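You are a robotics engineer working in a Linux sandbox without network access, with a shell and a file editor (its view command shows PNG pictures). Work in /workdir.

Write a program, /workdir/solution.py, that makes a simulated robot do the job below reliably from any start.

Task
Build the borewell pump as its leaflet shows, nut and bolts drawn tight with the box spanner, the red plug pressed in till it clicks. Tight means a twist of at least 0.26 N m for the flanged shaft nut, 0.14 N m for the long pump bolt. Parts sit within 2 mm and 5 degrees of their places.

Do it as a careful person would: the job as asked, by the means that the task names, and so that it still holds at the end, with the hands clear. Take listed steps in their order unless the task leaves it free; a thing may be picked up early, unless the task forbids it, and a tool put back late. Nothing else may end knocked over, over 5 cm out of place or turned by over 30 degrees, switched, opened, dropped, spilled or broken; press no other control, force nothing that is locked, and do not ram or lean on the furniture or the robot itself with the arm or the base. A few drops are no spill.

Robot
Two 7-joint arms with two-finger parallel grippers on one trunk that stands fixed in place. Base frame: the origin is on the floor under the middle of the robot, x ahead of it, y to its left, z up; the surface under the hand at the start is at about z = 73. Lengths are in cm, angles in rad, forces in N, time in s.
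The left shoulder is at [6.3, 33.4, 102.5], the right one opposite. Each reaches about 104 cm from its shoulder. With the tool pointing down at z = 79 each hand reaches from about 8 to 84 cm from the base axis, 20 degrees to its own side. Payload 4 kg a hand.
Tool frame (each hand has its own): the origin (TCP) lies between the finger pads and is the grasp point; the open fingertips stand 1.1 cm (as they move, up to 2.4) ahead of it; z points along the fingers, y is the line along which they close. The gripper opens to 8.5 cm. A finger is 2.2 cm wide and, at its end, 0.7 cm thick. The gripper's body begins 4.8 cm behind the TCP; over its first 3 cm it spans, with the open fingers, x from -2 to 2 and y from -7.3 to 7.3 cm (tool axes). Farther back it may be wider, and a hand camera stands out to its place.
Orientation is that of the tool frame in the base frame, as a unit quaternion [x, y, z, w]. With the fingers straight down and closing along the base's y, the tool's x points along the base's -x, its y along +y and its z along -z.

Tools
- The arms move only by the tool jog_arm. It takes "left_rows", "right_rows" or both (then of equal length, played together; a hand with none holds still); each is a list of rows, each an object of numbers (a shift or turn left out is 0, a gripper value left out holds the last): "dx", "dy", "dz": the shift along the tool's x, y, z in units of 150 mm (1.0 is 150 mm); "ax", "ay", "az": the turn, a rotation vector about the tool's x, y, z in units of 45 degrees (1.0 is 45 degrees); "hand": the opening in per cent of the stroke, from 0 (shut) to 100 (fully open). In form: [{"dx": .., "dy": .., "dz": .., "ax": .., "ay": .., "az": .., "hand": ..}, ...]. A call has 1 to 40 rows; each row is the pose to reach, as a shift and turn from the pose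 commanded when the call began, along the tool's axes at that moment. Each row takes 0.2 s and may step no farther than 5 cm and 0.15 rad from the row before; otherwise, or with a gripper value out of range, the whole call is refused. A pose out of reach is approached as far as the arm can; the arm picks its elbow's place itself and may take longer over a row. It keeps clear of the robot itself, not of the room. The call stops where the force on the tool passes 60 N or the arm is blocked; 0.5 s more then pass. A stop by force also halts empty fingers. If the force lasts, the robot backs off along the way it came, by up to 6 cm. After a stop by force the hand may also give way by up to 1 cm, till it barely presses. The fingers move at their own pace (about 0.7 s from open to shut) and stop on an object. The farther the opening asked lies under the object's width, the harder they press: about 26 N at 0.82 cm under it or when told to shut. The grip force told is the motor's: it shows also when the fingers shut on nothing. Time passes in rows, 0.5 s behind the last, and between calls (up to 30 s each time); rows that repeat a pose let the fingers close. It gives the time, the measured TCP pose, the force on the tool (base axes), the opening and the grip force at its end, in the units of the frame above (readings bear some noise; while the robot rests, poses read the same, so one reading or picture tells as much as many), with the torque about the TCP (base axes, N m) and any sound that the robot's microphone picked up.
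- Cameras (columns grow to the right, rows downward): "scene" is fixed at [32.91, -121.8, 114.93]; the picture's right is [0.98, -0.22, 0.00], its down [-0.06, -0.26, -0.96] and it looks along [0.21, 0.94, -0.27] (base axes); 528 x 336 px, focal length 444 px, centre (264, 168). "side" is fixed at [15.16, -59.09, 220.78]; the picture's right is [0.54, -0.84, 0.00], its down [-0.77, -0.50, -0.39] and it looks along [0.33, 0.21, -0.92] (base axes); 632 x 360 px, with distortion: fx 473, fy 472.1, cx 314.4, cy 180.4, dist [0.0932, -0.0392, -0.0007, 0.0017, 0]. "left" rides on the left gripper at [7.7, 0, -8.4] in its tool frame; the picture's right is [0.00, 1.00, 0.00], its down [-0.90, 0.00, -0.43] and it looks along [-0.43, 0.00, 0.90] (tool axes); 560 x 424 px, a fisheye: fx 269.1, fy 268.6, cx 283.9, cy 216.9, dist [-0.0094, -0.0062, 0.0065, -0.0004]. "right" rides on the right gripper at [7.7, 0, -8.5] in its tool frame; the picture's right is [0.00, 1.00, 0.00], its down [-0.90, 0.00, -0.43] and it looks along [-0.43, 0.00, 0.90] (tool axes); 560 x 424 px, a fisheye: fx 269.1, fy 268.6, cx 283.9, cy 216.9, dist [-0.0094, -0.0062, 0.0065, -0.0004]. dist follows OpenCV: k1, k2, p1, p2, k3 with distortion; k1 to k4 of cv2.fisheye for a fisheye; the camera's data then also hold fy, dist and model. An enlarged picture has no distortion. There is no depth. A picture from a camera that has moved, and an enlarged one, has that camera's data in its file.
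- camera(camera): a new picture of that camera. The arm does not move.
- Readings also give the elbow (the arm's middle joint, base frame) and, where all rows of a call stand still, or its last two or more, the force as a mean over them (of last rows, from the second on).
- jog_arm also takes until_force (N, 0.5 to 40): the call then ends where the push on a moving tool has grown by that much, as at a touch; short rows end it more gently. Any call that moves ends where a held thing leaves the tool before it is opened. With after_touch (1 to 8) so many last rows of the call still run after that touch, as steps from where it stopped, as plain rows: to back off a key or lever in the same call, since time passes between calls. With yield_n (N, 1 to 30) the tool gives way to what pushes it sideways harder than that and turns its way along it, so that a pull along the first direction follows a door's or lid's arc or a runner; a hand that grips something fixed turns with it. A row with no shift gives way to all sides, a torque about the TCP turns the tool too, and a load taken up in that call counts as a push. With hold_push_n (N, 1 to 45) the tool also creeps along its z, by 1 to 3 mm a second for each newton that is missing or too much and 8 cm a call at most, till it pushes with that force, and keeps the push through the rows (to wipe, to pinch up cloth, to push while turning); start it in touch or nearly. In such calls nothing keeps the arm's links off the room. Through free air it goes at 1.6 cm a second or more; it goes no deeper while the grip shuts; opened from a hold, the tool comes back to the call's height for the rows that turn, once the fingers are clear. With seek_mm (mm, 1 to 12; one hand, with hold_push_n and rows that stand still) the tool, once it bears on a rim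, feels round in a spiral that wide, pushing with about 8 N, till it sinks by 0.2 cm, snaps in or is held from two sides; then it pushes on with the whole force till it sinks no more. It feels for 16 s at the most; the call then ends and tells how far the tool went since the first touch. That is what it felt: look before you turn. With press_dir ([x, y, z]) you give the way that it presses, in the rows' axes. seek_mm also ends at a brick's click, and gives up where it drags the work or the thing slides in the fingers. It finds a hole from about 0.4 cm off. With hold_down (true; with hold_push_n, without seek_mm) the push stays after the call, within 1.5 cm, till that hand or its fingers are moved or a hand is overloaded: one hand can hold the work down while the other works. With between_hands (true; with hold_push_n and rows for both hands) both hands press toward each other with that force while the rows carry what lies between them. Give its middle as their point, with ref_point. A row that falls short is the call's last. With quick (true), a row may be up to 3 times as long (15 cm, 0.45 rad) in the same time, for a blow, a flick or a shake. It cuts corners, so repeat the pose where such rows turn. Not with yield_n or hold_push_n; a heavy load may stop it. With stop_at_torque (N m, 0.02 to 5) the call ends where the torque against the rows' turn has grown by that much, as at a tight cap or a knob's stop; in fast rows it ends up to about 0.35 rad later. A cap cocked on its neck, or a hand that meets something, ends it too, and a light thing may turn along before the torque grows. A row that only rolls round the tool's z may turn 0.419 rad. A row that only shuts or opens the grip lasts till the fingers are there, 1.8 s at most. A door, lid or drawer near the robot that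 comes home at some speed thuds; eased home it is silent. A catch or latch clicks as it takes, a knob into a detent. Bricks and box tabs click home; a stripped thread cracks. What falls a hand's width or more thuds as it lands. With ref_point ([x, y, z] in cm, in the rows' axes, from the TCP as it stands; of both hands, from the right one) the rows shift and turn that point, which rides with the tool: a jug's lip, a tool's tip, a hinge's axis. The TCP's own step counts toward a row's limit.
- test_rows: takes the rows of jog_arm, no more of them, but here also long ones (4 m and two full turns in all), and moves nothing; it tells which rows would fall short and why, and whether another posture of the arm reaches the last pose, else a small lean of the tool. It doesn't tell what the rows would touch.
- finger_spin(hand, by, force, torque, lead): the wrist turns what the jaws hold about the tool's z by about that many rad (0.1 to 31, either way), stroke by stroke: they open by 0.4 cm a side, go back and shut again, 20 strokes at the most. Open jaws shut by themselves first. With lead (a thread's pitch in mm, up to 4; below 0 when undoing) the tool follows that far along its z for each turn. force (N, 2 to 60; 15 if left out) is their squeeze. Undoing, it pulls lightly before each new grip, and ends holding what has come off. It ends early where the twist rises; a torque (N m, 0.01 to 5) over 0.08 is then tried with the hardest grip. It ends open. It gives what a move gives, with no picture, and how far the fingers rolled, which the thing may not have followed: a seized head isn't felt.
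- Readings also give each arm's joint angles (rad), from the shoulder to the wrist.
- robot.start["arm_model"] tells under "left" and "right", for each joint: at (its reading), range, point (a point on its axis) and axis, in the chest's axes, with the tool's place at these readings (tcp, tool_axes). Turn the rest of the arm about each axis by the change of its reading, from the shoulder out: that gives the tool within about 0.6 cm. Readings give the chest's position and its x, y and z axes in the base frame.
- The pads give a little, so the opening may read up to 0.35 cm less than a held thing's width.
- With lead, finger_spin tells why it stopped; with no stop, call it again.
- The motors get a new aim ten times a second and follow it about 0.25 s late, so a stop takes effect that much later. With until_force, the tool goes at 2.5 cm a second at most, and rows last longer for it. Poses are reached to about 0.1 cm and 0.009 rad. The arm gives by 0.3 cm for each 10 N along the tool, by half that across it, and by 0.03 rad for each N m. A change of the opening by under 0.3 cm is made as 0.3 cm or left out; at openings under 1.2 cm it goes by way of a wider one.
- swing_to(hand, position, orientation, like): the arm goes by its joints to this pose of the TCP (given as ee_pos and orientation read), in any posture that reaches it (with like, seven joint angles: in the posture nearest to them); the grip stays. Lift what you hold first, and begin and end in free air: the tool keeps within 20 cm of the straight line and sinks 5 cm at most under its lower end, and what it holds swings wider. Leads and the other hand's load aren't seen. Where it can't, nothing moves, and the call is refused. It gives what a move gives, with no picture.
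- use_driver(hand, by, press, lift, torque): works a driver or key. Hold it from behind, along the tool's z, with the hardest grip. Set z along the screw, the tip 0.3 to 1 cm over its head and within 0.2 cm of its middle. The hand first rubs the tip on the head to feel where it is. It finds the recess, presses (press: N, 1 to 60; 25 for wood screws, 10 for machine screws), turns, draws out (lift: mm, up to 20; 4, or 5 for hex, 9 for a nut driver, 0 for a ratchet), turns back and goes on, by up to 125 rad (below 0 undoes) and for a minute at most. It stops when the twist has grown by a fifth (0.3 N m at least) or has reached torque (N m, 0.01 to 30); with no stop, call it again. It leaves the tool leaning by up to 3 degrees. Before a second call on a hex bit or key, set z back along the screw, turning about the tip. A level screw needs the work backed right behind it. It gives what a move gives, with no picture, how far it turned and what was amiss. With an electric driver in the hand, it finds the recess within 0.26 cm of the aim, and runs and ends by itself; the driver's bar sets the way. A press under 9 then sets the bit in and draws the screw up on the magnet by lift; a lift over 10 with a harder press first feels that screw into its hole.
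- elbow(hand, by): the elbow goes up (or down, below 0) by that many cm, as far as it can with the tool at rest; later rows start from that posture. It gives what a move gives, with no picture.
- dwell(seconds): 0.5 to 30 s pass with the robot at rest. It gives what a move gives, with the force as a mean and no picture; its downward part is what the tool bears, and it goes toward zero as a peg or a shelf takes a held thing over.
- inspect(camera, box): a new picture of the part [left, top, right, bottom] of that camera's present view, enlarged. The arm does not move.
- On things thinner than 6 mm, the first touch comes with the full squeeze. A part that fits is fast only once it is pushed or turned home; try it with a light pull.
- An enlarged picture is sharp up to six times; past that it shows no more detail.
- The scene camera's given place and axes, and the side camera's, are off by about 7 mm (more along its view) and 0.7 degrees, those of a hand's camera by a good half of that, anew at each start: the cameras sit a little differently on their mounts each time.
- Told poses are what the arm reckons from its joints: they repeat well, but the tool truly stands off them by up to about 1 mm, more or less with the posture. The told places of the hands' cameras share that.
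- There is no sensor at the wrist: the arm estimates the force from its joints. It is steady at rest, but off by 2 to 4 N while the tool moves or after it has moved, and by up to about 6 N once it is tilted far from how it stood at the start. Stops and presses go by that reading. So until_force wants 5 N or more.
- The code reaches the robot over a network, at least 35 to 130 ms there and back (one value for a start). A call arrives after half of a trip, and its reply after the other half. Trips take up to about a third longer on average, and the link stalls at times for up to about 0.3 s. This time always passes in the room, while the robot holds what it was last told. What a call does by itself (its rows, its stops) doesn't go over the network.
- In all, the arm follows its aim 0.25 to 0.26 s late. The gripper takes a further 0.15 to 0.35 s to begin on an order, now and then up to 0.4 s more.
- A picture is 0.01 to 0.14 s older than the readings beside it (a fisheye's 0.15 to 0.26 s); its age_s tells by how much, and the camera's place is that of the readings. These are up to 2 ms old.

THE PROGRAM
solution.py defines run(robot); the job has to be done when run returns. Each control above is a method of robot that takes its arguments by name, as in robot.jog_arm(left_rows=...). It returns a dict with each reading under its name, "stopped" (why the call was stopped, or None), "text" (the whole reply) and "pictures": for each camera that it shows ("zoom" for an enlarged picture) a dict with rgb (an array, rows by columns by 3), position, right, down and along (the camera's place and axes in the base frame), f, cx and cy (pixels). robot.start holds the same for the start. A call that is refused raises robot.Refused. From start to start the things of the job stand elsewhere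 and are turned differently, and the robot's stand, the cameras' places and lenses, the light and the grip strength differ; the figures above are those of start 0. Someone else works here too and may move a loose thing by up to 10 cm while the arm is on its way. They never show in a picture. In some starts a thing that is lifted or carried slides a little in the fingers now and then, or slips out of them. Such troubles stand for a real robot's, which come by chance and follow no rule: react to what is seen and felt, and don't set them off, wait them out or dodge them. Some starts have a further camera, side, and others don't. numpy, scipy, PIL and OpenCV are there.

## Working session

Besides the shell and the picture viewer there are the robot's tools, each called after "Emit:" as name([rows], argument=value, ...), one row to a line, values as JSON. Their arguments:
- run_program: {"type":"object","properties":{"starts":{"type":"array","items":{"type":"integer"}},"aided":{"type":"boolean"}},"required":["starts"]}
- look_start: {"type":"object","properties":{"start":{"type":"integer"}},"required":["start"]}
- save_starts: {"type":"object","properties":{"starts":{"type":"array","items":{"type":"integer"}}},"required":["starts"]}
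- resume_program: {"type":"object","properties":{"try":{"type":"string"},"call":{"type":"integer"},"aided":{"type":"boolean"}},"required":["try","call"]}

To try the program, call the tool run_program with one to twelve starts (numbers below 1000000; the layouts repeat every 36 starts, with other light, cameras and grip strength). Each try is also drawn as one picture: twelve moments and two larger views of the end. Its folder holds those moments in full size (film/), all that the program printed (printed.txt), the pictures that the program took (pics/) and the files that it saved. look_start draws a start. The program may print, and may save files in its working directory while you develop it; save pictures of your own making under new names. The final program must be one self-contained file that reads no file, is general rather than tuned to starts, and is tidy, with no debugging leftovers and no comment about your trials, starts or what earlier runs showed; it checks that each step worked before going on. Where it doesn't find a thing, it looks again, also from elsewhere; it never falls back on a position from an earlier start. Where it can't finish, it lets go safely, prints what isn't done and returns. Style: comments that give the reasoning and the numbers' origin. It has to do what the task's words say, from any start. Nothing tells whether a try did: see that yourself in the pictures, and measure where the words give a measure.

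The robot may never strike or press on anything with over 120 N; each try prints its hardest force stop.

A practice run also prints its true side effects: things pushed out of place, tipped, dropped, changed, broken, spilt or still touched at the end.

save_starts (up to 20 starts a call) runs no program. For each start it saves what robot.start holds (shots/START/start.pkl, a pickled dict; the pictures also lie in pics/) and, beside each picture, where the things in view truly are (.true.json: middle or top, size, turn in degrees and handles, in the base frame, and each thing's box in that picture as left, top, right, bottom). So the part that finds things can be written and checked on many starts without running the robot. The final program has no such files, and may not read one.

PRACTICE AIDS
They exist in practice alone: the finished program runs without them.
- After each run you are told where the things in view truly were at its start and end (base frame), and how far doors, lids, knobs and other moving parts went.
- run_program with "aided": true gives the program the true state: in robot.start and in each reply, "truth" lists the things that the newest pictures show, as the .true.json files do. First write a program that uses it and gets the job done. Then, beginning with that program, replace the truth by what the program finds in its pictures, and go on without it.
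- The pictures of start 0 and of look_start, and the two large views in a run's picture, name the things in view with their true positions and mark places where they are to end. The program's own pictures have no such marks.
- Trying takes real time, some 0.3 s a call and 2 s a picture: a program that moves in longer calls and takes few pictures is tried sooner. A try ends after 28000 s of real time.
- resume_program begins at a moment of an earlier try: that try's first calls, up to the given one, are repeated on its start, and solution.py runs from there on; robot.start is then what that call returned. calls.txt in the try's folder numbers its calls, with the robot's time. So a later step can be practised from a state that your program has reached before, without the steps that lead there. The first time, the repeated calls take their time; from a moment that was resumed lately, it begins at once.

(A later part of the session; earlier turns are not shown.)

View /workdir/v/a.png

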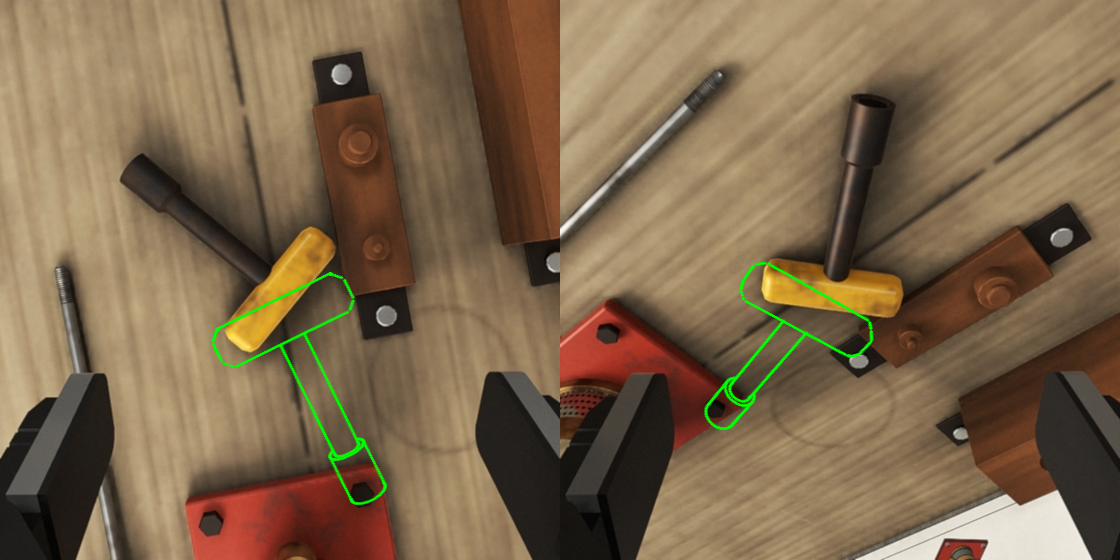

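```bash
cd /workdir && ls && wc -l src/* && cat mk.sh rs.sh lg.sh && cat src/a_head.py src/b_vision.py
```

```text
arm.py
dbg.py
dev.py
ex1.py
ex2.py
ex3.py
ex4.py
ex5.py
ex6.py
ex7.py
ex8.py
ex9.py
fix3.npy
lg.sh
lib0.py
m1.py
m2.py
mk.sh
ov.py
pics
pre1.py
rect.py
rs.sh
runs
sheet.py
shots
solution.py
src
src_old
src_old2
src_old3
src_old4
start0
t1.py
t2.py
t3.py
t4.py
t5.py
t6.py
v
  103 src/a_head.py
  320 src/b_vision.py
  173 src/c_shapes.py
  135 src/d_hand.py
   34 src/e_calib.py
  115 src/f_survey.py
   82 src/g_room.py
  146 src/h_arm.py
  149 src/i_finder.py
  263 src/i_fitter.py
  243 src/j_build.py
 1763 total
#!/bin/bash
cd /workdir; cat src/*.py "$@" > solution.py; python3 -c "import ast;ast.parse(open('solution.py').read())" && wc -l solution.py
#!/bin/bash
# rs.sh RUN CALL extra.py : builds a solution that resumes from that checkpoint
cd /workdir; d=$(ls -d runs/$(printf %03d ${1%%.*})_*$( [[ $1 == *.* ]] && echo start${1##*.}) | head -1)
echo "_CK='$(cat $d/ck$2.txt)'" > /tmp/ck.py; ./mk.sh dbg.py /tmp/ck.py $3; echo $d
#!/bin/bash
d=$(ls -d /workdir/runs/$(printf %03d ${1%%.*})_*$( [[ $1 == *.* ]] && echo start${1##*.}) | head -1); shift
sed -E 's/ sd .*//; s/ +/ /g; s/\[ /[/g; s/ \]/]/g; s/ -?0\. / 0 /g; s/ -?0\. / 0 /g; s/ -?0\.\]/ 0]/' $d/log.txt | sed -E 's/; the commanded pose now[^F]*//; s/\{.hand.: .right.*\} \|//; s/stopped in row ([0-9]+) .right hand.:/STOP r\1/; s/the force on the tool changed by as much as was asked/force /; s/, .press_dir.[^}]*//' | cut -c1-${W:-330} | grep -E "${1:-.}" | tail -${2:-60}
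"""Builds the borewell pump of the leaflet."""
import itertools
import math

import cv2
import numpy as np
from scipy.optimize import least_squares
from scipy.spatial.transform import Rotation

UP = np.array([0.0, 0.0, 1.0])
DEG = math.pi / 180


class Trouble(Exception):
    """A step cannot be done; the text says why."""


class Slipped(Trouble):
    """What the fingers held has left them."""


# ---------------------------------------------------------------- poses

def spin(vector):
    return Rotation.from_rotvec(vector).as_matrix()


def about_z(angle):
    return spin(UP * angle)


def wrap(angle, period=2 * math.pi):
    return (angle + period / 2) % period - period / 2


def unit(v):
    return v / (np.linalg.norm(v, axis=-1, keepdims=True) + 1e-12)


def level(heading):
    return np.array([math.cos(heading), math.sin(heading), 0.0])


def swing_onto(a, b):
    """The least turn that takes the unit vector a to b."""
    axis = np.cross(a, b)
    if np.linalg.norm(axis) < 1e-9:
        axis = np.cross(a, [0.6, 0.8, 0.0])
    return spin(unit(axis) * math.atan2(np.linalg.norm(np.cross(a, b)), a @ b))


class Pose:
    """A place p and axes R (columns). a @ b chains poses; a(points) maps points out of a."""

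    def __init__(self, p, R=None):
        self.p = np.array(p, float)
        self.R = np.eye(3) if R is None else np.array(R, float)

    def __matmul__(self, other):
        return Pose(self.p + self.R @ other.p, self.R @ other.R)

    def __call__(self, points):
        return np.asarray(points, float) @ self.R.T + self.p

    def inv(self):
        return Pose(-self.R.T @ self.p, self.R.T)

    def moved(self, shift):
        return Pose(self.p + shift, self.R)

    def nudged(self, by):
        """Shifted by by[:3] and turned on the spot by the rotation vector by[3:]."""
        return Pose(self.p + by[:3], spin(by[3:]) @ self.R)

    def beyond(self, other):
        """The shift and turn that nudge the other pose onto this one."""
        return np.r_[self.p - other.p, Rotation.from_matrix(self.R @ other.R.T).as_rotvec()]

    def turned(self, R, pivot):
        return Pose(pivot + R @ (self.p - pivot), R @ self.R)

    @property
    def yaw(self):
        return math.atan2(self.R[1, 0], self.R[0, 0])

    @property
    def tilt(self):
        return math.acos(np.clip(self.R[2, 2], -1, 1))


def hand_axes(heading, lean):
    """Tool axes with the camera's side toward `heading` and the fingers leaning that way."""
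    out = level(heading)
    x = out * math.cos(lean) + UP * math.sin(lean)
    z = out * math.sin(lean) - UP * math.cos(lean)
    return np.column_stack([x, np.cross(z, x), z])


def fingertip(opening):
    """How far the fingertips stand ahead of the TCP: they swing on links 5.7 cm long, from
    1.1 cm when open to 2.4 cm when shut."""
    return math.sqrt(5.715 ** 2 - (min(opening, 8.5) / 2 - 0.56) ** 2) - 3.26


# ---------------------------------------------------------------- fitting shapes to pictures

DARK = 25  # Grey levels added before colours are compared by ratio, to drown the grain of dark areas.
FAINT = 0.035  # A relative colour step of this size is as likely grain or wood as a part's edge.


class Shape:
    """The edges of a thing in its own frame, and the solids that hide them from a camera."""

    def __init__(self, gap=0.12):
        self.gap = gap
        # Per edge point: its place, the edge's direction, and a place just off the surface.
        self.pts, self.tan, self.off = np.zeros((3, 0, 3))
        self.solids, self.boxes, self.walls, self.lumps = [], [], [], []

    def add(self, pts, tan, out):
        self.pts, self.tan = np.vstack([self.pts, pts]), np.vstack([self.tan, tan])
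        self.off = np.vstack([self.off, pts + 0.035 * out])
        return self

    def ring(self, r, z, at=(0, 0), out=(1, 1)):
        a = np.linspace(0, 2 * math.pi, int(np.clip(6.3 * r / self.gap, 20, 90)), endpoint=False)
        radial = np.c_[np.cos(a), np.sin(a), 0 * a]
        return self.add(np.r_[at, z] + r * radial, np.cross(UP, radial), out[0] * radial + out[1] * UP)

    def line(self, a, b, out):
        n = int(np.clip(np.linalg.norm(np.subtract(b, a)) / self.gap, 4, 30))
        pts = a + np.outer(np.arange(1, n + 1) / (n + 1), np.subtract(b, a))
        return self.add(pts, np.tile(unit(np.subtract(b, a)), (n, 1)), np.array(out))

    def loop(self, corners, out=(1, 1)):
        """A level polygon, its corners given counter-clockwise."""
        for a, b in zip(corners, np.roll(corners, -1, axis=0)):
            self.line(a, b, out[0] * np.cross(unit(b - a), UP) + out[1] * UP)
        return self

    def hexagon(self, flats, z, at=(0, 0), phase=0.0, out=(1, 1)):
        return self.loop(hex_corners(flats, z, at, phase), out)

    def solid(self, profile, at=(0, 0)):
        """A turned body from its (radius, height) outline, rastered at 0.1 mm."""
        outline = np.array([corner[:2] for corner in profile], float)
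        low = outline[:, 1].min() - 0.01
        cells = np.round((outline - [0, low]) * 100).astype(np.int32)
        grid = np.zeros((cells[:, 1].max() + 2, cells[:, 0].max() + 2), np.uint8)
        self.solids.append((cv2.fillPoly(grid, [cells], 1) > 0, low, at))
        return self

    def turned(self, profile, at=(0, 0)):
        """A turned body, outlined counter-clockwise. Each corner gives a ring (bar those with a
        third entry, which hardly show), and each outer wall a silhouette."""
        outline = np.array([corner[:2] for corner in profile], float)
        sides = unit(outline - np.roll(outline, 1, axis=0))
        for i, (r, z) in enumerate(outline):
            run = sides[i] + sides[(i + 1) % len(sides)]
            if r > 0 and len(profile[i]) == 2:
                self.ring(r, z, at, (run[1], -run[0]))
            if r == outline[i - 1, 0] > 0 and z - outline[i - 1, 1] > 0.45:
                self.walls.append((r, outline[i - 1, 1], z, at))
        return self.solid(profile, at)

    def screen(self, low, high):
        """A box that only hides edges."""
        self.boxes.append((np.array(low), np.array(high)))
        return self

    def block(self, low, high):
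        """A box, by the edges of its top."""
        (x0, y0, _), (x1, y1, z) = low, high
        return self.screen(low, high).loop(np.array([(x0, y0, z), (x1, y0, z), (x1, y1, z), (x0, y1, z)]))

    def lump(self, middle, half, bevel):
        """A box with bevelled edges, of which only the outline shows."""
        signs = np.stack(np.meshgrid(*[(-1, 1)] * 3), -1).reshape(-1, 1, 3)
        self.lumps.append((middle + signs * (np.array(half) - bevel * (1 - np.eye(3)))).reshape(-1, 3))
        return self.screen(np.subtract(middle, half) + bevel / 2 + 0.02, np.add(middle, half) - bevel / 2 - 0.02)

    def stacked(self, other, z):
        """Adds another shape, raised by z."""
        up = z * UP
        self.pts, self.off = np.vstack([self.pts, other.pts + up]), np.vstack([self.off, other.off + up])
        self.tan = np.vstack([self.tan, other.tan])
        self.solids += [(grid, low + z, at) for grid, low, at in other.solids]
        self.walls += [(r, z0 + z, z1 + z, at) for r, z0, z1, at in other.walls]
        return self

    def edges(self, eye):
        """The edge points and their directions that can be seen from `eye` (own frame)."""
        pts, tan, off = [self.pts], [self.tan], [self.off]
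        for r, z0, z1, at in self.walls:
            out = eye[:2] - at
            if np.linalg.norm(out) > 1.5 * r:
                z = np.linspace(z0, z1, int(np.clip((z1 - z0) / self.gap, 4, 60)))[1:-1]
                for side in (-1, 1):
                    radial = level(math.atan2(out[1], out[0]) + side * math.acos(r / np.linalg.norm(out)))
                    pts.append(np.r_[at, 0] + r * radial + np.outer(z, UP))
                    tan.append(np.tile(UP, (len(z), 1)))
                    off.append(pts[-1] + 0.035 * radial)
        for corners in self.lumps:
            rays = (corners - eye) @ swing_onto(UP, unit(corners.mean(0) - eye))
            rim = corners[cv2.convexHull(np.float32(rays[:, :2] / rays[:, 2:]), returnPoints=False).ravel()]
            for a, b in zip(rim, np.roll(rim, 1, axis=0)):
                pts.append(np.linspace(a, b, int(np.linalg.norm(b - a) / self.gap) + 2)[1:-1])
                tan.append(np.tile(unit(b - a), (len(pts[-1]), 1)))
                off.append(pts[-1])
        seen = ~self.hides(np.vstack(off), eye)
        return np.vstack(pts)[seen], np.vstack(tan)[seen]

    def hides(self, pts, eye):
        steps = np.r_[np.arange(0.05, 2.5, 0.07), np.arange(2.5, 15, 0.25)].astype(np.float32)
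        x, y, z = (pts.T.astype(np.float32)[..., None]
                   + unit(eye - pts).T.astype(np.float32)[..., None] * steps)
        hidden = np.zeros(len(pts), bool)
        for grid, low, at in self.solids:
            col = np.minimum(np.hypot(x - at[0], y - at[1]) * 100 + 0.5, grid.shape[1] - 1)
            row = np.clip((z - low) * 100 + 0.5, 0, grid.shape[0] - 1)
            hidden |= grid[row.astype(np.int32), col.astype(np.int32)].any(1)
        for low, high in self.boxes:
            hidden |= crosses_box(pts, eye, low, high)
        return hidden


def hex_corners(flats, z, at=(0, 0), phase=0.0):
    a = phase + np.arange(6) * math.pi / 3
    r = flats / math.sqrt(3)
    return np.c_[at[0] + r * np.cos(a), at[1] + r * np.sin(a), z + 0 * a]


def crosses_box(pts, eye, low, high):
    d = eye - pts
    d = np.where(np.abs(d) < 1e-9, 1e-9, d)
    a, b = (low - pts) / d, (high - pts) / d
    return np.maximum(np.minimum(a, b).max(1), 0) < np.minimum(np.maximum(a, b).min(1), 1)


def gripper_boxes(opening):
    """Boxes in the tool frame round the pads, their links and the body, which block the view."""
    h, tip = opening / 2, fingertip(opening)
    boxes = [((-2, -7.5, -15), (2, 7.5, -4.7))]
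    for half, y0, y1, z0, z1 in ((1.17, h - 0.05, h + 1.4, tip - 3.9, tip + 0.07),
                                 (2.0, min(h, 0.5 * h + 0.3), h + 3.4, -4.8, tip - 3.7)):
        boxes += [((-half, y0, z0), (half, y1, z1)), ((-half, -y1, z0), (half, -y0, z1))]
    return np.array(boxes, float)


class View:
    """One picture of a hand camera. `fix` is how the camera truly sits against its told pose."""

    def __init__(self, picture, fix=None, tool=None, opening=8.5):
        self.rgb = np.asarray(picture['rgb'])
        axes = np.column_stack([picture['right'], picture['down'], picture['along']])
        self.told = Pose(picture['position'], Rotation.from_matrix(axes).as_matrix())
        self.cam = self.told if fix is None else self.told @ fix
        self.f = np.array([picture['f'], picture.get('fy', picture['f'])], float)
        # The told centre counts from the corner of the first pixel, arrays from its middle.
        self.centre = np.array([picture['cx'], picture['cy']], float) - 0.5
        self.dist = picture['dist'] if picture.get('model') == 'fisheye' else None
        self.tool, self.opening, self.screen = tool, opening, None  # A screen is a shape and pose in the way.
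        self.size = np.array(self.rgb.shape[1::-1])
        self.soft, self.fields = {}, {}

    def project(self, pts, cam=None):
        x = (cam or self.cam).inv()(pts)
        if self.dist is None:
            return x[..., :2] / np.maximum(x[..., 2:], 0.1) * self.f + self.centre
        r = np.hypot(x[..., 0], x[..., 1]) + 1e-9
        t = np.arctan2(r, x[..., 2])
        t = t * (1 + sum(k * t ** (2 * i + 2) for i, k in enumerate(self.dist)))
        return x[..., :2] * (t / r)[..., None] * self.f + self.centre

    def scale(self, point):
        """Pixels per cm at a point."""
        d = self.cam.inv()(point)
        return self.f[0] / max(d[2] if self.dist is None else np.linalg.norm(d), 1.0)

    def shows(self, pts):
        uv = self.project(pts)
        seen = ((uv > 4) & (uv < self.size - 5)).all(1)
        if self.tool is not None:
            back = self.tool.inv()
            for low, high in gripper_boxes(self.opening):
                seen &= ~crosses_box(back(pts), back(self.cam.p), low, high)
        if self.screen is not None:
            shape, pose = self.screen
            seen &= ~shape.hides(pose.inv()(pts), pose.inv()(self.cam.p))
        return seen

    def smooth(self, blur):
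        if blur not in self.soft:
            self.soft[blur] = cv2.GaussianBlur(self.rgb.astype(np.float32), (0, 0), blur) + DARK
        return self.soft[blur]

    def edge_points(self, shape, pose):
        pts, tan = shape.edges(pose.inv()(self.cam.p))
        seen = self.shows(pose(pts))
        return pts[seen], tan[seen]

    def normals(self, pose, pts, tan):
        uv = self.project(pose(pts))
        along = unit(self.project(pose(pts + 0.01 * tan)) - uv)
        return uv, np.c_[-along[:, 1], along[:, 0]]

    def slopes(self, pose, pts):
        """How the pixels of a thing's points move as its pose is nudged (points x 2 x 6)."""
        world = pose(pts)
        shift = np.stack([self.project(world + 0.01 * e) - self.project(world) for e in np.eye(3)], -1) * 100
        return np.dstack([shift, np.cross((world - pose.p)[:, None], shift)])

    def contrast(self, uv, normal, offsets, blur):
        """The colour step across each model edge at the given offsets from it, as a share of
        the brightness there, so that an edge counts the same in dim and in bright light."""
        along = np.c_[normal[:, 1], -normal[:, 0]]
        sides = []
        for side in (-0.6 * blur, 0.6 * blur):
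            at = uv[:, None] + normal[:, None] * (offsets + side)[:, None]
            sides.append(sum(cv2.remap(self.smooth(blur), np.float32(at + along[:, None] * slide * blur),
                                       None, cv2.INTER_LINEAR, borderMode=cv2.BORDER_REPLICATE)
                             for slide in (-1.5, 0, 1.5)))
        return np.linalg.norm((sides[1] - sides[0]) / sides[0].mean(1, keepdims=True), axis=2)

    def match(self, uv, normal, reach, blur):
        """For each model edge point the offset to the likeliest picture edge, and its weight."""
        step = max(0.5, reach / 10)
        offsets = np.arange(-round(reach / step) - 1, round(reach / step) + 2) * step
        c = self.contrast(uv, normal, offsets, blur)
        a, b, d = c[:, :-2], c[:, 1:-1], c[:, 2:]
        firm = b ** 2 / (b ** 2 + FAINT ** 2)
        merit = ((b >= a) & (b > d)) * firm * b ** 0.3 * np.exp(-(offsets[1:-1] / reach) ** 2 * 1.5)
        pick = np.arange(len(uv)), merit.argmax(1)
        between = 0.5 * (a - d)[pick] / np.minimum((a - 2 * b + d)[pick], -1e-9)
        return offsets[1:-1][pick[1]] + np.clip(between, -0.5, 0.5) * step, firm[pick] * (merit[pick] > 0)


def edge_field(image, blur):
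    """Per pixel a complex number: its size (0 to 1) tells how sure an edge is there, its angle is
    twice that of the edge's normal. A strong edge counts little more than a clear one."""
    gx, gy = (cv2.Sobel(np.log(image), cv2.CV_32F, *d) * (0.15 * blur) for d in ((1, 0), (0, 1)))
    size = np.sqrt((gx * gx + gy * gy).sum(2)) + 1e-9
    return ((gx + 1j * gy) ** 2).sum(2) / size / (size + 3 * FAINT)


def slide(view, shape, pose, span, spread):
    """Slides the shape's outline over the picture by up to `span` cm, in the two ways that its
    leeway makes likeliest; gives the best score and pose."""
    pts, tan = view.edge_points(shape, pose)
    if len(pts) < 15:
        return 0.0, pose
    keep = np.linspace(0, len(pts) - 1, min(len(pts), 260)).astype(int)
    uv, normal = view.normals(pose, pts[keep], tan[keep])
    slopes = view.slopes(pose, pts[keep]) @ spread
    ways = np.linalg.pinv(slopes.mean(0))
    ways /= np.linalg.norm(slopes @ ways, axis=1).max(0)  # Each moves the fastest point by one pixel.
    scale = view.scale(pose(pts.mean(0)))
    step = max(1.0, 0.035 * scale, span * scale / 30)
    blur = max(1.0, round(1.6 * step) / 2)
    if blur not in view.fields:
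        view.fields[blur] = np.pad(edge_field(view.smooth(blur), blur), 1)
    n = int(span * scale / step) + 1
    grid = np.stack(np.meshgrid(*[np.arange(-n, n + 1) * step] * 2)).reshape(2, -1)
    u, v = np.clip(np.rint(uv[..., None] + slopes @ ways @ grid + 1).astype(np.int32), 0,
                   view.size[:, None] + 1).swapaxes(0, 1)
    agree = (view.fields[blur][v, u] * ((normal @ [1, -1j]) ** 2)[:, None]).real
    score = np.maximum(agree, -0.1).mean(0)
    return score.max(), pose.nudged(spread @ ways @ grid[:, score.argmax()])


class Fit:
    """A fitted pose. `score` is the share of the model's visible edges that the picture shows;
    `cov` is the covariance of its shift and turn in the base axes."""

    def __init__(self, pose, score=0.0, cov=None):
        self.pose, self.score, self.cov = pose, score, cov


def leeway(shift, turn, axes=np.eye(3), pivot=(0, 0, 0)):
    """How far a pose may be off, in cm along and degrees about the given axes, as a 6 x 6 root
    of its covariance. 0 holds that freedom fast. It turns about a point `pivot` away from it."""
    spread = np.kron(np.eye(2), axes) * np.r_[np.ones(3) * shift, np.ones(3) * turn * DEG]
    spread[:3, 3:] = np.cross(pivot, spread[3:, 3:].T).T
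    return spread


def refine(views, shape, pose, spread, start=0.08):
    """Draws the shape's edges onto those of the pictures by weighted Gauss-Newton steps.
    `start` is the distance in cm from which edges are first drawn in."""
    total = np.zeros(6)
    for stage, reach_cm in enumerate((start, start * 0.7, 0.045, 0.03, 0.02, 0.02)):
        if stage % 2 == 0:
            seen = [view.edge_points(shape, pose) for view in views]
        rows, misses, weights, gates = [], [], [], []
        for view, (pts, tan) in zip(views, seen):
            if len(pts) < 15:
                continue
            reach = max(1.6, reach_cm * view.scale(pose(pts.mean(0))))
            uv, normal = view.normals(pose, pts, tan)
            miss, weight = view.match(uv, normal, reach, max(1.0, round(reach / 2.5) / 2))
            rows.append((normal[..., None] * view.slopes(pose, pts)).sum(1))
            misses.append(miss)
            weights.append(weight)
            gates.append(np.full(len(pts), reach / 2.5))
        if not rows:
            return Fit(pose)
        J, miss, weight, gate = np.vstack(rows) @ spread, *map(np.concatenate, (misses, weights, gates))
        step = np.zeros(6)
        for _ in range(4):
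            # Neighbouring points err together, so about ten count as one reading.
            w = weight / (1 + ((miss - J @ step) / gate) ** 2) / gate ** 2 / 10
            information = J.T @ (J * w[:, None]) + np.eye(6)
            step = np.linalg.solve(information, J.T @ (w * miss) - total)
        total += step
        pose = pose.nudged(spread @ step)
    score = (weight * np.exp(-((miss - J @ step) / (1.6 * gate)) ** 2)).mean()
    return Fit(pose, float(score), spread @ np.linalg.solve(information, spread.T))


def locate(view, shape, guesses, span, spread, keep=2):
    """The best fit near any of the guessed poses, each searched `span` cm around."""
    found = sorted((slide(view, shape, pose, span, spread) for pose in guesses), key=lambda pair: -pair[0])
    return max((refine([view], shape, pose, spread) for _, pose in found[:keep]), key=lambda fit: fit.score)
```

```bash
cd /workdir && cat src/c_shapes.py src/d_hand.py
```

```text
# ---------------------------------------------------------------- the things
# Outlines are (radius, height) in cm from each thing's own underside, measured on the parts.

SOCKET = [(2.4, 0.48), (2.68, 0.48), (2.77, 0), (2.9, 0)]
LUG = 4.0  # The bolts stand this far from the pump's axis.
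SHANK = 15.8  # A bolt's length under its flange.
STUD = 14.69  # The height of the shaft's threaded end.


def spigot(z):
    """The rim of a casing part whose shoulder is at z; the next part's socket goes over it."""
    return [(2.9, z), (2.645, z), (2.645, z + 0.33), (2.524, z + 0.45), (2.4, z + 0.45)]


def base_shape():
    shape = Shape(0.2).block((-4.59, -6.6, 0), (4.59, 6.6, 0.55))
    for corner in ((3.5, 5.5), (-3.5, 5.5), (-3.5, -5.5), (3.5, -5.5)):
        shape.hexagon(1.04, 1.0, corner)
    shape.turned([(0, 0.55), (2.9, 0.55, 0)] + spigot(4.5) + [(2.4, 4.2, 0), (0, 4.2)])
    for y in (-LUG, LUG):
        shape.turned([(0.31, 2.7, 0), (0.895, 2.7), (0.895, 4.1), (0.67, 4.1), (0.31, 3.75)], (0, y))
    shape.solid([(0, 3.9), (0.55, 3.9), (0.55, 13.3), (0.28, 13.7), (0.28, 14.6), (0.17, STUD), (0, STUD)])
    for corner in hex_corners(1.11, 5.0):
        shape.line(corner, corner + 8 * UP, unit(corner * [1, 1, 0]))
    shape.gap = 0.06
    return shape.hexagon(1.11, 13.3).ring(0.2, STUD)


HEAD_LUG = [(0.325, 0.5), (0.745, 0.5), (0.745, 2.6), (0.477, 2.6), (0.325, 2.44)]


def head_shape():
    shape = Shape().turned(SOCKET + [(2.9, 2.35), (2.65, 2.6), (1.64, 2.6), (1.64, 4.2), (1.4, 4.2),
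                                     (1.3, 4.09), (1.3, 2.24), (2.4, 2.24, 0)])
    for y in (-LUG, LUG):
        shape.turned(HEAD_LUG, (0, y))
    return shape


def tube_shape():
    return Shape(0.1).turned([(0.5, 0, 0), (0.835, 0), (0.835, 2.2), (0.59, 2.2), (0.59, 7.8, 0), (0.5, 7.8, 0)])


def bolt_shape():
    shape = Shape(0.06).turned([(0, 0), (0.28, 0, 0), (0.28, SHANK, 0), (0.64, SHANK), (0.64, SHANK + 0.08, 0),
                                (0.5, SHANK + 0.13, 0), (0.45, 16.55, 0), (0, 16.55)])
    for corner in hex_corners(1.0, SHANK + 0.25):
        shape.line(corner, corner + 0.5 * UP, unit(corner * [1, 1, 0]))
    shape.hexagon(1.0, 16.55).hexagon(0.91, 16.6)
    shape.gap = 0.02  # Both ends of the bright thread get much weight, or one may be taken for the other.
    shape.ring(0.3, 0.06, out=(1, 0)).ring(0.3, 1.8, out=(1, 0))
    shape.gap = 0.25
    return shape


def rack_shape():
    shape = Shape(0.25).block((-2.2, -8, 0), (2.2, 8, 4.4))
    for y, r in ((-4.6, 0.93), (1.7, 0.38), (6.2, 0.38)):
        shape.ring(r, 4.41, (0, y), (-1, 1))
    return shape


def leaflet_shape():
    """The leaflet's board: its foot runs along y, and it leans back toward x at 60 degrees."""
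    shape = Shape(1.0)
    left, right, up = np.array([-1.5, 21.3, 0.05]), np.array([-1.5, -21.3, 0.05]), np.array([15, 0, 26])
    return shape.line(left, right, UP).line(left, left + up, UP).line(right, right + up, UP)


def outline(bulk, grown=0.0):
    """Points round a bulk's foot, counter-clockwise."""
    a = (np.arange(32) + 0.5) * math.pi / 16
    out = np.c_[np.cos(a), np.sin(a), 0 * a]
    return np.sign(out) * [bulk[0], bulk[1], 0] + out * (bulk[2] + grown)


def outside(points, bulk):
    """How far points lie outside of a bulk as seen from above, in its own frame."""
    beyond = np.abs(points[..., :2]) - bulk[:2]
    return np.linalg.norm(np.maximum(beyond, 0), axis=-1) + np.minimum(beyond.max(-1), 0) - bulk[2]


class Thing:
    """One thing on the table. `loose` ones are still to be fitted, and others may move them;
    `perched` ones stand in the rack or on a peg."""

    def __init__(self, kind, pose, loose=False, perched=False):
        self.kind, self.pose, self.loose, self.perched = kind, pose, loose, perched

    @property
    def middle(self):
        return self.pose([0, 0, self.kind.height / 2])

    @property
    def tipped(self):
        return self.pose.tilt > 35 * DEG

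    @property
    def hull(self):
        """Points round its bulk, at heights no more than 2 cm apart."""
        foot = outline(self.kind.bulk)
        return self.pose(np.vstack(np.linspace(foot, foot + self.kind.height * UP, int(self.kind.height / 2) + 2)))

    @property
    def blocks(self):
        return [(self.pose @ Pose([*at, 0]), bulk) for at, bulk in self.kind.blocks]


class Kind:
    """One sort of thing.
    bulk: the room that it takes, a box of half sizes x and y grown by a radius, and its height.
    colour: log(red / green), log(blue / green) and log(green), each less the table's; taken so,
    they stay the same in any light. `face` is the height at which most of that colour shows.
    period: the turn in degrees after which it looks the same (0 if it is round).
    grip: the width across which the fingers take it, and the height that their tips keep.
    rests: the tilts in degrees at which it can come to rest after a fall.
    waists: heights and widths across which it can be taken when it lies so.
    more: further bulks that rise from it, each with its place."""

    def __init__(self, name, shape, bulk, colour, face, period=0, grip=(0, 0), rests=(), waists=(), more=()):
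        self.name, self.shape, self.bulk, self.colour, self.face = name, shape, bulk, colour, face
        self.period, self.radius, self.height = period * DEG, bulk[2], bulk[3]
        self.width, self.floor = grip
        self.rests, self.waists = rests, waists
        self.blocks = [((0, 0), bulk), *more]
        self.points = np.vstack([shape.pts, *shape.lumps])

    def resting(self, place, R):
        """Its pose when it rests, turned by R, with its middle over a place."""
        return Pose(place - np.r_[R[:2, 2] * self.height / 2, (self.points @ R[2]).min()], R)


BROWN, STEEL = (0.24, -0.08, -0.55), (-0.13, 0.2, 0.0)
BASE = Kind('base', base_shape(), (4.6, 6.6, 0, 0.55), (0.51, 0.04, -0.75), 0.55, 180,
            more=[((0, 0), (0, LUG, 0.9, 4.1)), ((0, 0), (0, 0, 2.9, 4.95)), ((0, 0), (0, 0, 0.64, STUD))])
RACK = Kind('rack', rack_shape(), (2.2, 8, 0, 4.4), BROWN, 3.5, 180)
TRAY = Kind('tray', Shape(0.25).block((-1.57, -4.5, 0), (1.57, 4.5, 0.6)), (1.57, 4.5, 0, 0.6), BROWN, 0.6, 180)
LEAFLET = Kind('leaflet', leaflet_shape(), (1.5, 21.3, 0, 2.6), (-0.14, 0.17, 0.5), 2.6, 90,
               more=[((8 + z * 0.29, 0), (10 - z * 0.29, 21.3, 0, z + 2)) for z in range(0, 26, 2)])
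# In the hand the spanner is measured by its tube alone: its rounded handle would spoil the fit.
TUBE = tube_shape().screen((-3.3, -0.9, 7.7), (3.3, 0.9, 9.6))
HOLSTER = Shape(0.06).ring(0.93, 4.0, out=(-1, 1))  # The mouth of the hole that it stands in.
SPANNER = Kind('spanner', tube_shape().lump((0, 0, 8.7), (3.2, 0.8, 0.9), 0.4),
               (3.2, 0.8, 0, 9.6), (0.08, -0.68, 0.2), 8.9, 180, (1.6, 6.8), [90], [(8.7, 6.4)])
WASHER = Kind('washer', Shape().turned([(0.69, 0), (1.5, 0), (1.5, 0.4), (0.756, 0.4, 0), (0.69, 0.32)]),
              (0, 0, 1.5, 0.4), (0.62, 0, -0.45), 0.4, 0, (3.0, -0.6), [90], [(0.2, 3.0)])
IMPELLER = Kind('impeller',
                Shape().turned([(0.6, 0, 0), (1.3, 0), (1.3, 0.5), (2.25, 0.5), (2.25, 1.2), (0.9, 1.2),
                                (0.9, 2.0), (0.6, 2.0, 0)]).hexagon(1.16, 2.0, out=(-1, 1)),
                (0, 0, 2.25, 2.0), (-0.14, 0.22, -0.85), 1.0, 60, (4.5, 0.12), [90, 180], [(0.85, 4.5)])
BOWL = Kind('bowl', Shape().turned(SOCKET + spigot(2.0)).turned([(1, 1.49), (2.11, 1.49), (2.11, 1.6), (1, 1.6)]),
            (0, 0, 2.9, 2.45), (-0.09, 0.055, 0.28), 1.5, 0, (5.8, 0.25), [90, 180], [(1.0, 5.8)])
SLEEVE = Kind('sleeve', Shape().turned([(0.72, 0), (0.945, 0), (0.945, 1.2), (0.748, 1.2), (0.668, 1.1)]),
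              (0, 0, 0.945, 1.2), BROWN, 0.7, 0, (1.89, 0.12), [90], [(0.6, 1.89)])
NUT = Kind('nut', Shape(0.06).turned([(0.31, 0), (0.95, 0), (0.95, 0.11), (0.875, 0.23), (0.5, 0.23, 0),
                                      (0.5, 1.0, 0), (0.31, 1.0)]).hexagon(1.0, 1.0),
           (0, 0, 0.95, 1.0), STEEL, 0.3, 60, (1.0, 0.33), [116, 180], [(0.06, 1.9)])
VALVE = Kind('valve body', Shape().turned(SOCKET + spigot(3.4) + [(2.4, 3.3, 0), (1.48, 3.3), (1.35, 3.17),
                                                                  (1.35, 2.8), (2.4, 2.8, 0)]),
             (0, 0, 2.9, 3.85), STEEL, 2.4, 0, (5.8, 0.9), [90, 180], [(1.7, 5.8)])
POPPET = Kind('poppet',
              Shape().turned([(0, 0), (1.135, 0), (1.29, 0.15), (1.29, 0.6), (1.9, 0.6), (1.9, 0.8), (1.805, 0.8),
                              (1.805, 0.94), (1.65, 1.1), (0.64, 1.1), (0.64, 2.48), (0.54, 2.6), (0, 2.6)]),
              (0, 0, 1.9, 2.6), (-0.54, 0.69, -0.57), 1.0, 0, (1.28, 1.25), [127, 180], [(0.7, 3.8)])
HEAD = Kind('head', head_shape(), (0, 1.85, 2.9, 4.2), (0.12, -0.2, -0.35), 1.8, 180, (3.28, 2.75),
            [90, 124, 180], [(1.2, 5.8), (3.9, 3.28)])
EYE = Shape(0.04).turned(HEAD_LUG)
PLUG = Kind('plug', Shape().turned([(0, 0), (1.25, 0), (1.25, 0.65), (1.8, 0.65), (1.8, 1.6), (1.65, 1.75), (0, 1.75)]),
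            (0, 0, 1.8, 1.75), (0.88, 0.16, -0.55), 1.3, 0, (3.6, 0.25), [50, 90, 180], [(1.1, 3.6)])
BOLT = Kind('bolt', bolt_shape(), (0, 0, 0.64, 16.6), STEEL, 16.6, 60, (1.28, SHANK - 0.75), [91.3], [(SHANK, 1.28)])
LONG = (BOLT, SPANNER)


# ---------------------------------------------------------------- one arm

UPPER_ARM, FOREARM, WRIST = 42.07, 31.43, 30.95  # Link lengths of the arm model; the last ends at the TCP.
STROKE = 8.5
PLUMB = 25.5 * DEG  # With the fingers leaning this much, the hand's camera looks straight down.


class Hand:
    """An arm with its gripper and camera. `pose` is where the tool was last sent or seen: rows
    are reckoned from it, so that the noise of the readings stays out of the moves."""

    def __init__(self, robot, side):
        self.robot, self.side = robot, side
        self.read(robot.start)
        self.pose = self.measured
        self.lens = View(robot.start['pictures'][side])
        self.mounts = [self.measured.inv() @ self.lens.told]
        self.fix = Pose([0, 0, 0])
        chest = Pose(robot.start['chest position'], np.transpose(robot.start['chest axes']))
        self.shoulder = chest(robot.start['arm_model'][side]['point'][1])
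        self.inward = -np.sign(self.shoulder[1])  # Headings grow toward the other arm by this sign.

    def read(self, reply):
        def own(key):
            return np.array(reply[f'{self.side}_{key}'], float)
        self.reply = reply
        self.measured = Pose(own('ee_pos'), Rotation.from_quat(own('orientation')).as_matrix())
        self.force, self.torque, self.joints = own('force'), own('wrist_torque'), own('joint angles')
        self.width = float(own('gripper_width'))
        return reply

    def said(self, words):
        return words in self.reply['text']

    @property
    def mount(self):
        """The camera's told pose in the tool frame, as a mean over all pictures so far."""
        first = self.mounts[0]
        return first.nudged(np.median([mount.beyond(first) for mount in self.mounts], axis=0))

    def bearing(self, point):
        return math.atan2(point[1] - self.shoulder[1], point[0] - self.shoulder[0])

    def heading(self, pose):
        """The way that the camera's side faces, within half a turn of straight out from the
        shoulder; the wrist's dead zone lies at that half turn."""
        out = self.bearing(pose.p)
        return out + wrap(math.atan2(pose.R[0, 1], -pose.R[1, 1]) - out)

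    def bend(self, pose):
        """How far the wrist bends at this pose with the elbow up; None if it is out of reach."""
        span = pose.p - WRIST * pose.R[:, 2] - self.shoulder
        d = np.linalg.norm(span)
        if not 27 < d < UPPER_ARM + FOREARM - 0.9:  # Near full stretch the arm gets inexact.
            return None
        along = (UPPER_ARM ** 2 - FOREARM ** 2 + d * d) / (2 * d)
        elbow = span * along / d + math.sqrt(UPPER_ARM ** 2 - along ** 2) * unit(UP - span * span[2] / d ** 2)
        bend = math.acos(np.clip(unit(span - elbow) @ pose.R[:, 2], -1, 1))
        return bend if bend < 1.95 else None  # The joint ends at 2.04 rad.

    def glide(self, start, goal, step, turn=0.13):
        """Poses from start to goal, at most `step` cm and `turn` rad apart."""
        swivel = self.heading(goal) - self.heading(start)
        rest = Rotation.from_matrix(start.R.T @ about_z(-swivel) @ goal.R).as_rotvec()
        n = max(1, math.ceil(max(np.linalg.norm(goal.p - start.p) / step,
                                 (abs(swivel) + np.linalg.norm(rest)) / turn)))
        return [Pose(start.p + t * (goal.p - start.p), about_z(t * swivel) @ start.R @ spin(t * rest))
                for t in np.arange(1, n + 1) / n]

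    def rows(self, poses, opening=None):
        rows = []
        for pose in poses:
            by = (self.pose.inv() @ pose).beyond(Pose([0, 0, 0])) / np.repeat([15, 45 * DEG], 3)
            rows.append(dict(zip(('dx', 'dy', 'dz', 'ax', 'ay', 'az'), by.tolist())))
            if opening is not None:
                rows[-1]['hand'] = float(np.clip(100 * opening / STROKE, 0, 100))
        return {self.side + '_rows': rows}

    def follow(self, poses, opening=None, **options):
        """Plays the poses as rows; False if the arm was stopped or fell short."""
        for i in range(0, len(poses), 40):
            reply = self.read(self.robot.jog_arm(**self.rows(poses[i:i + 40], opening), **options))
            self.pose = poses[i:i + 40][-1]
            off = self.measured.beyond(self.pose)
            halted = reply['stopped'] or self.said('stopped in row')
            if halted or np.linalg.norm(off[:3]) > 0.6 or np.linalg.norm(off[3:]) > 0.04 or 'hold_push_n' in options:
                if not halted and 'hold_push_n' not in options: print('   OFF', off, self.joints, reply['text'].split('\n')[:2], reply['text'].split('\n')[-2:])
                self.pose = self.measured
                return False
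        return True

    def move(self, goal, step=2.0, **options):
        return self.follow(self.glide(self.pose, goal, step), **options)

    def shift(self, by, step=1.0, **options):
        return self.move(self.pose.moved(by), step, **options)

    def grip(self, opening):
        self.follow([self.pose], opening)
        return self.width

    def swing(self, goal):
        """Goes by the joints into the elbow-up posture, in which the wrist is far from its limits."""
        like = [-self.bearing(goal.p), 0.3, 0, 1.8, 0, 0.8, 0]
        self.read(self.robot.swing_to(hand=self.side, position=goal.p.tolist(), like=like,
                                      orientation=Rotation.from_matrix(goal.R).as_quat().tolist()))
        self.pose = self.measured

    def aimed(self, eye, heading, lean=PLUMB):
        """The tool pose that puts the camera at `eye`."""
        R = hand_axes(heading, lean)
        return Pose(eye - R @ self.mount.p, R)

    def look(self, points=None, radius=0.0):
        """A picture; if points are given, enlarged to show `radius` cm around each."""
        # Pictures lag by up to 0.26 s, so the arm has to have been at rest for that long.
        self.read(self.robot.dwell(seconds=0.5))
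        if points is None:
            picture = self.robot.camera(camera=self.side)['pictures'][self.side]
        else:
            camera = self.pose @ self.mount @ self.fix
            size, points = self.lens.size, np.atleast_2d(points)
            at = self.lens.project(points, camera)
            around = self.lens.f[0] * radius / np.maximum(np.linalg.norm(points - camera.p, axis=1), radius)[:, None]
            low, high = (at - around).min(0), (at + around).max(0)
            half = int(np.clip((high - low).max() / 2, 40, size[1] // 2))
            u, v = np.clip((low + high) / 2, half, size - half).astype(int).tolist()
            reply = self.robot.inspect(camera=self.side, box=[u - half, v - half, u + half, v + half])
            picture = reply['pictures']['zoom']
        view = View(picture, self.fix, opening=self.width)
        self.mounts.append(self.measured.inv() @ view.told)
        self.pose = view.tool = view.told @ self.mount.inv()
        return view
```

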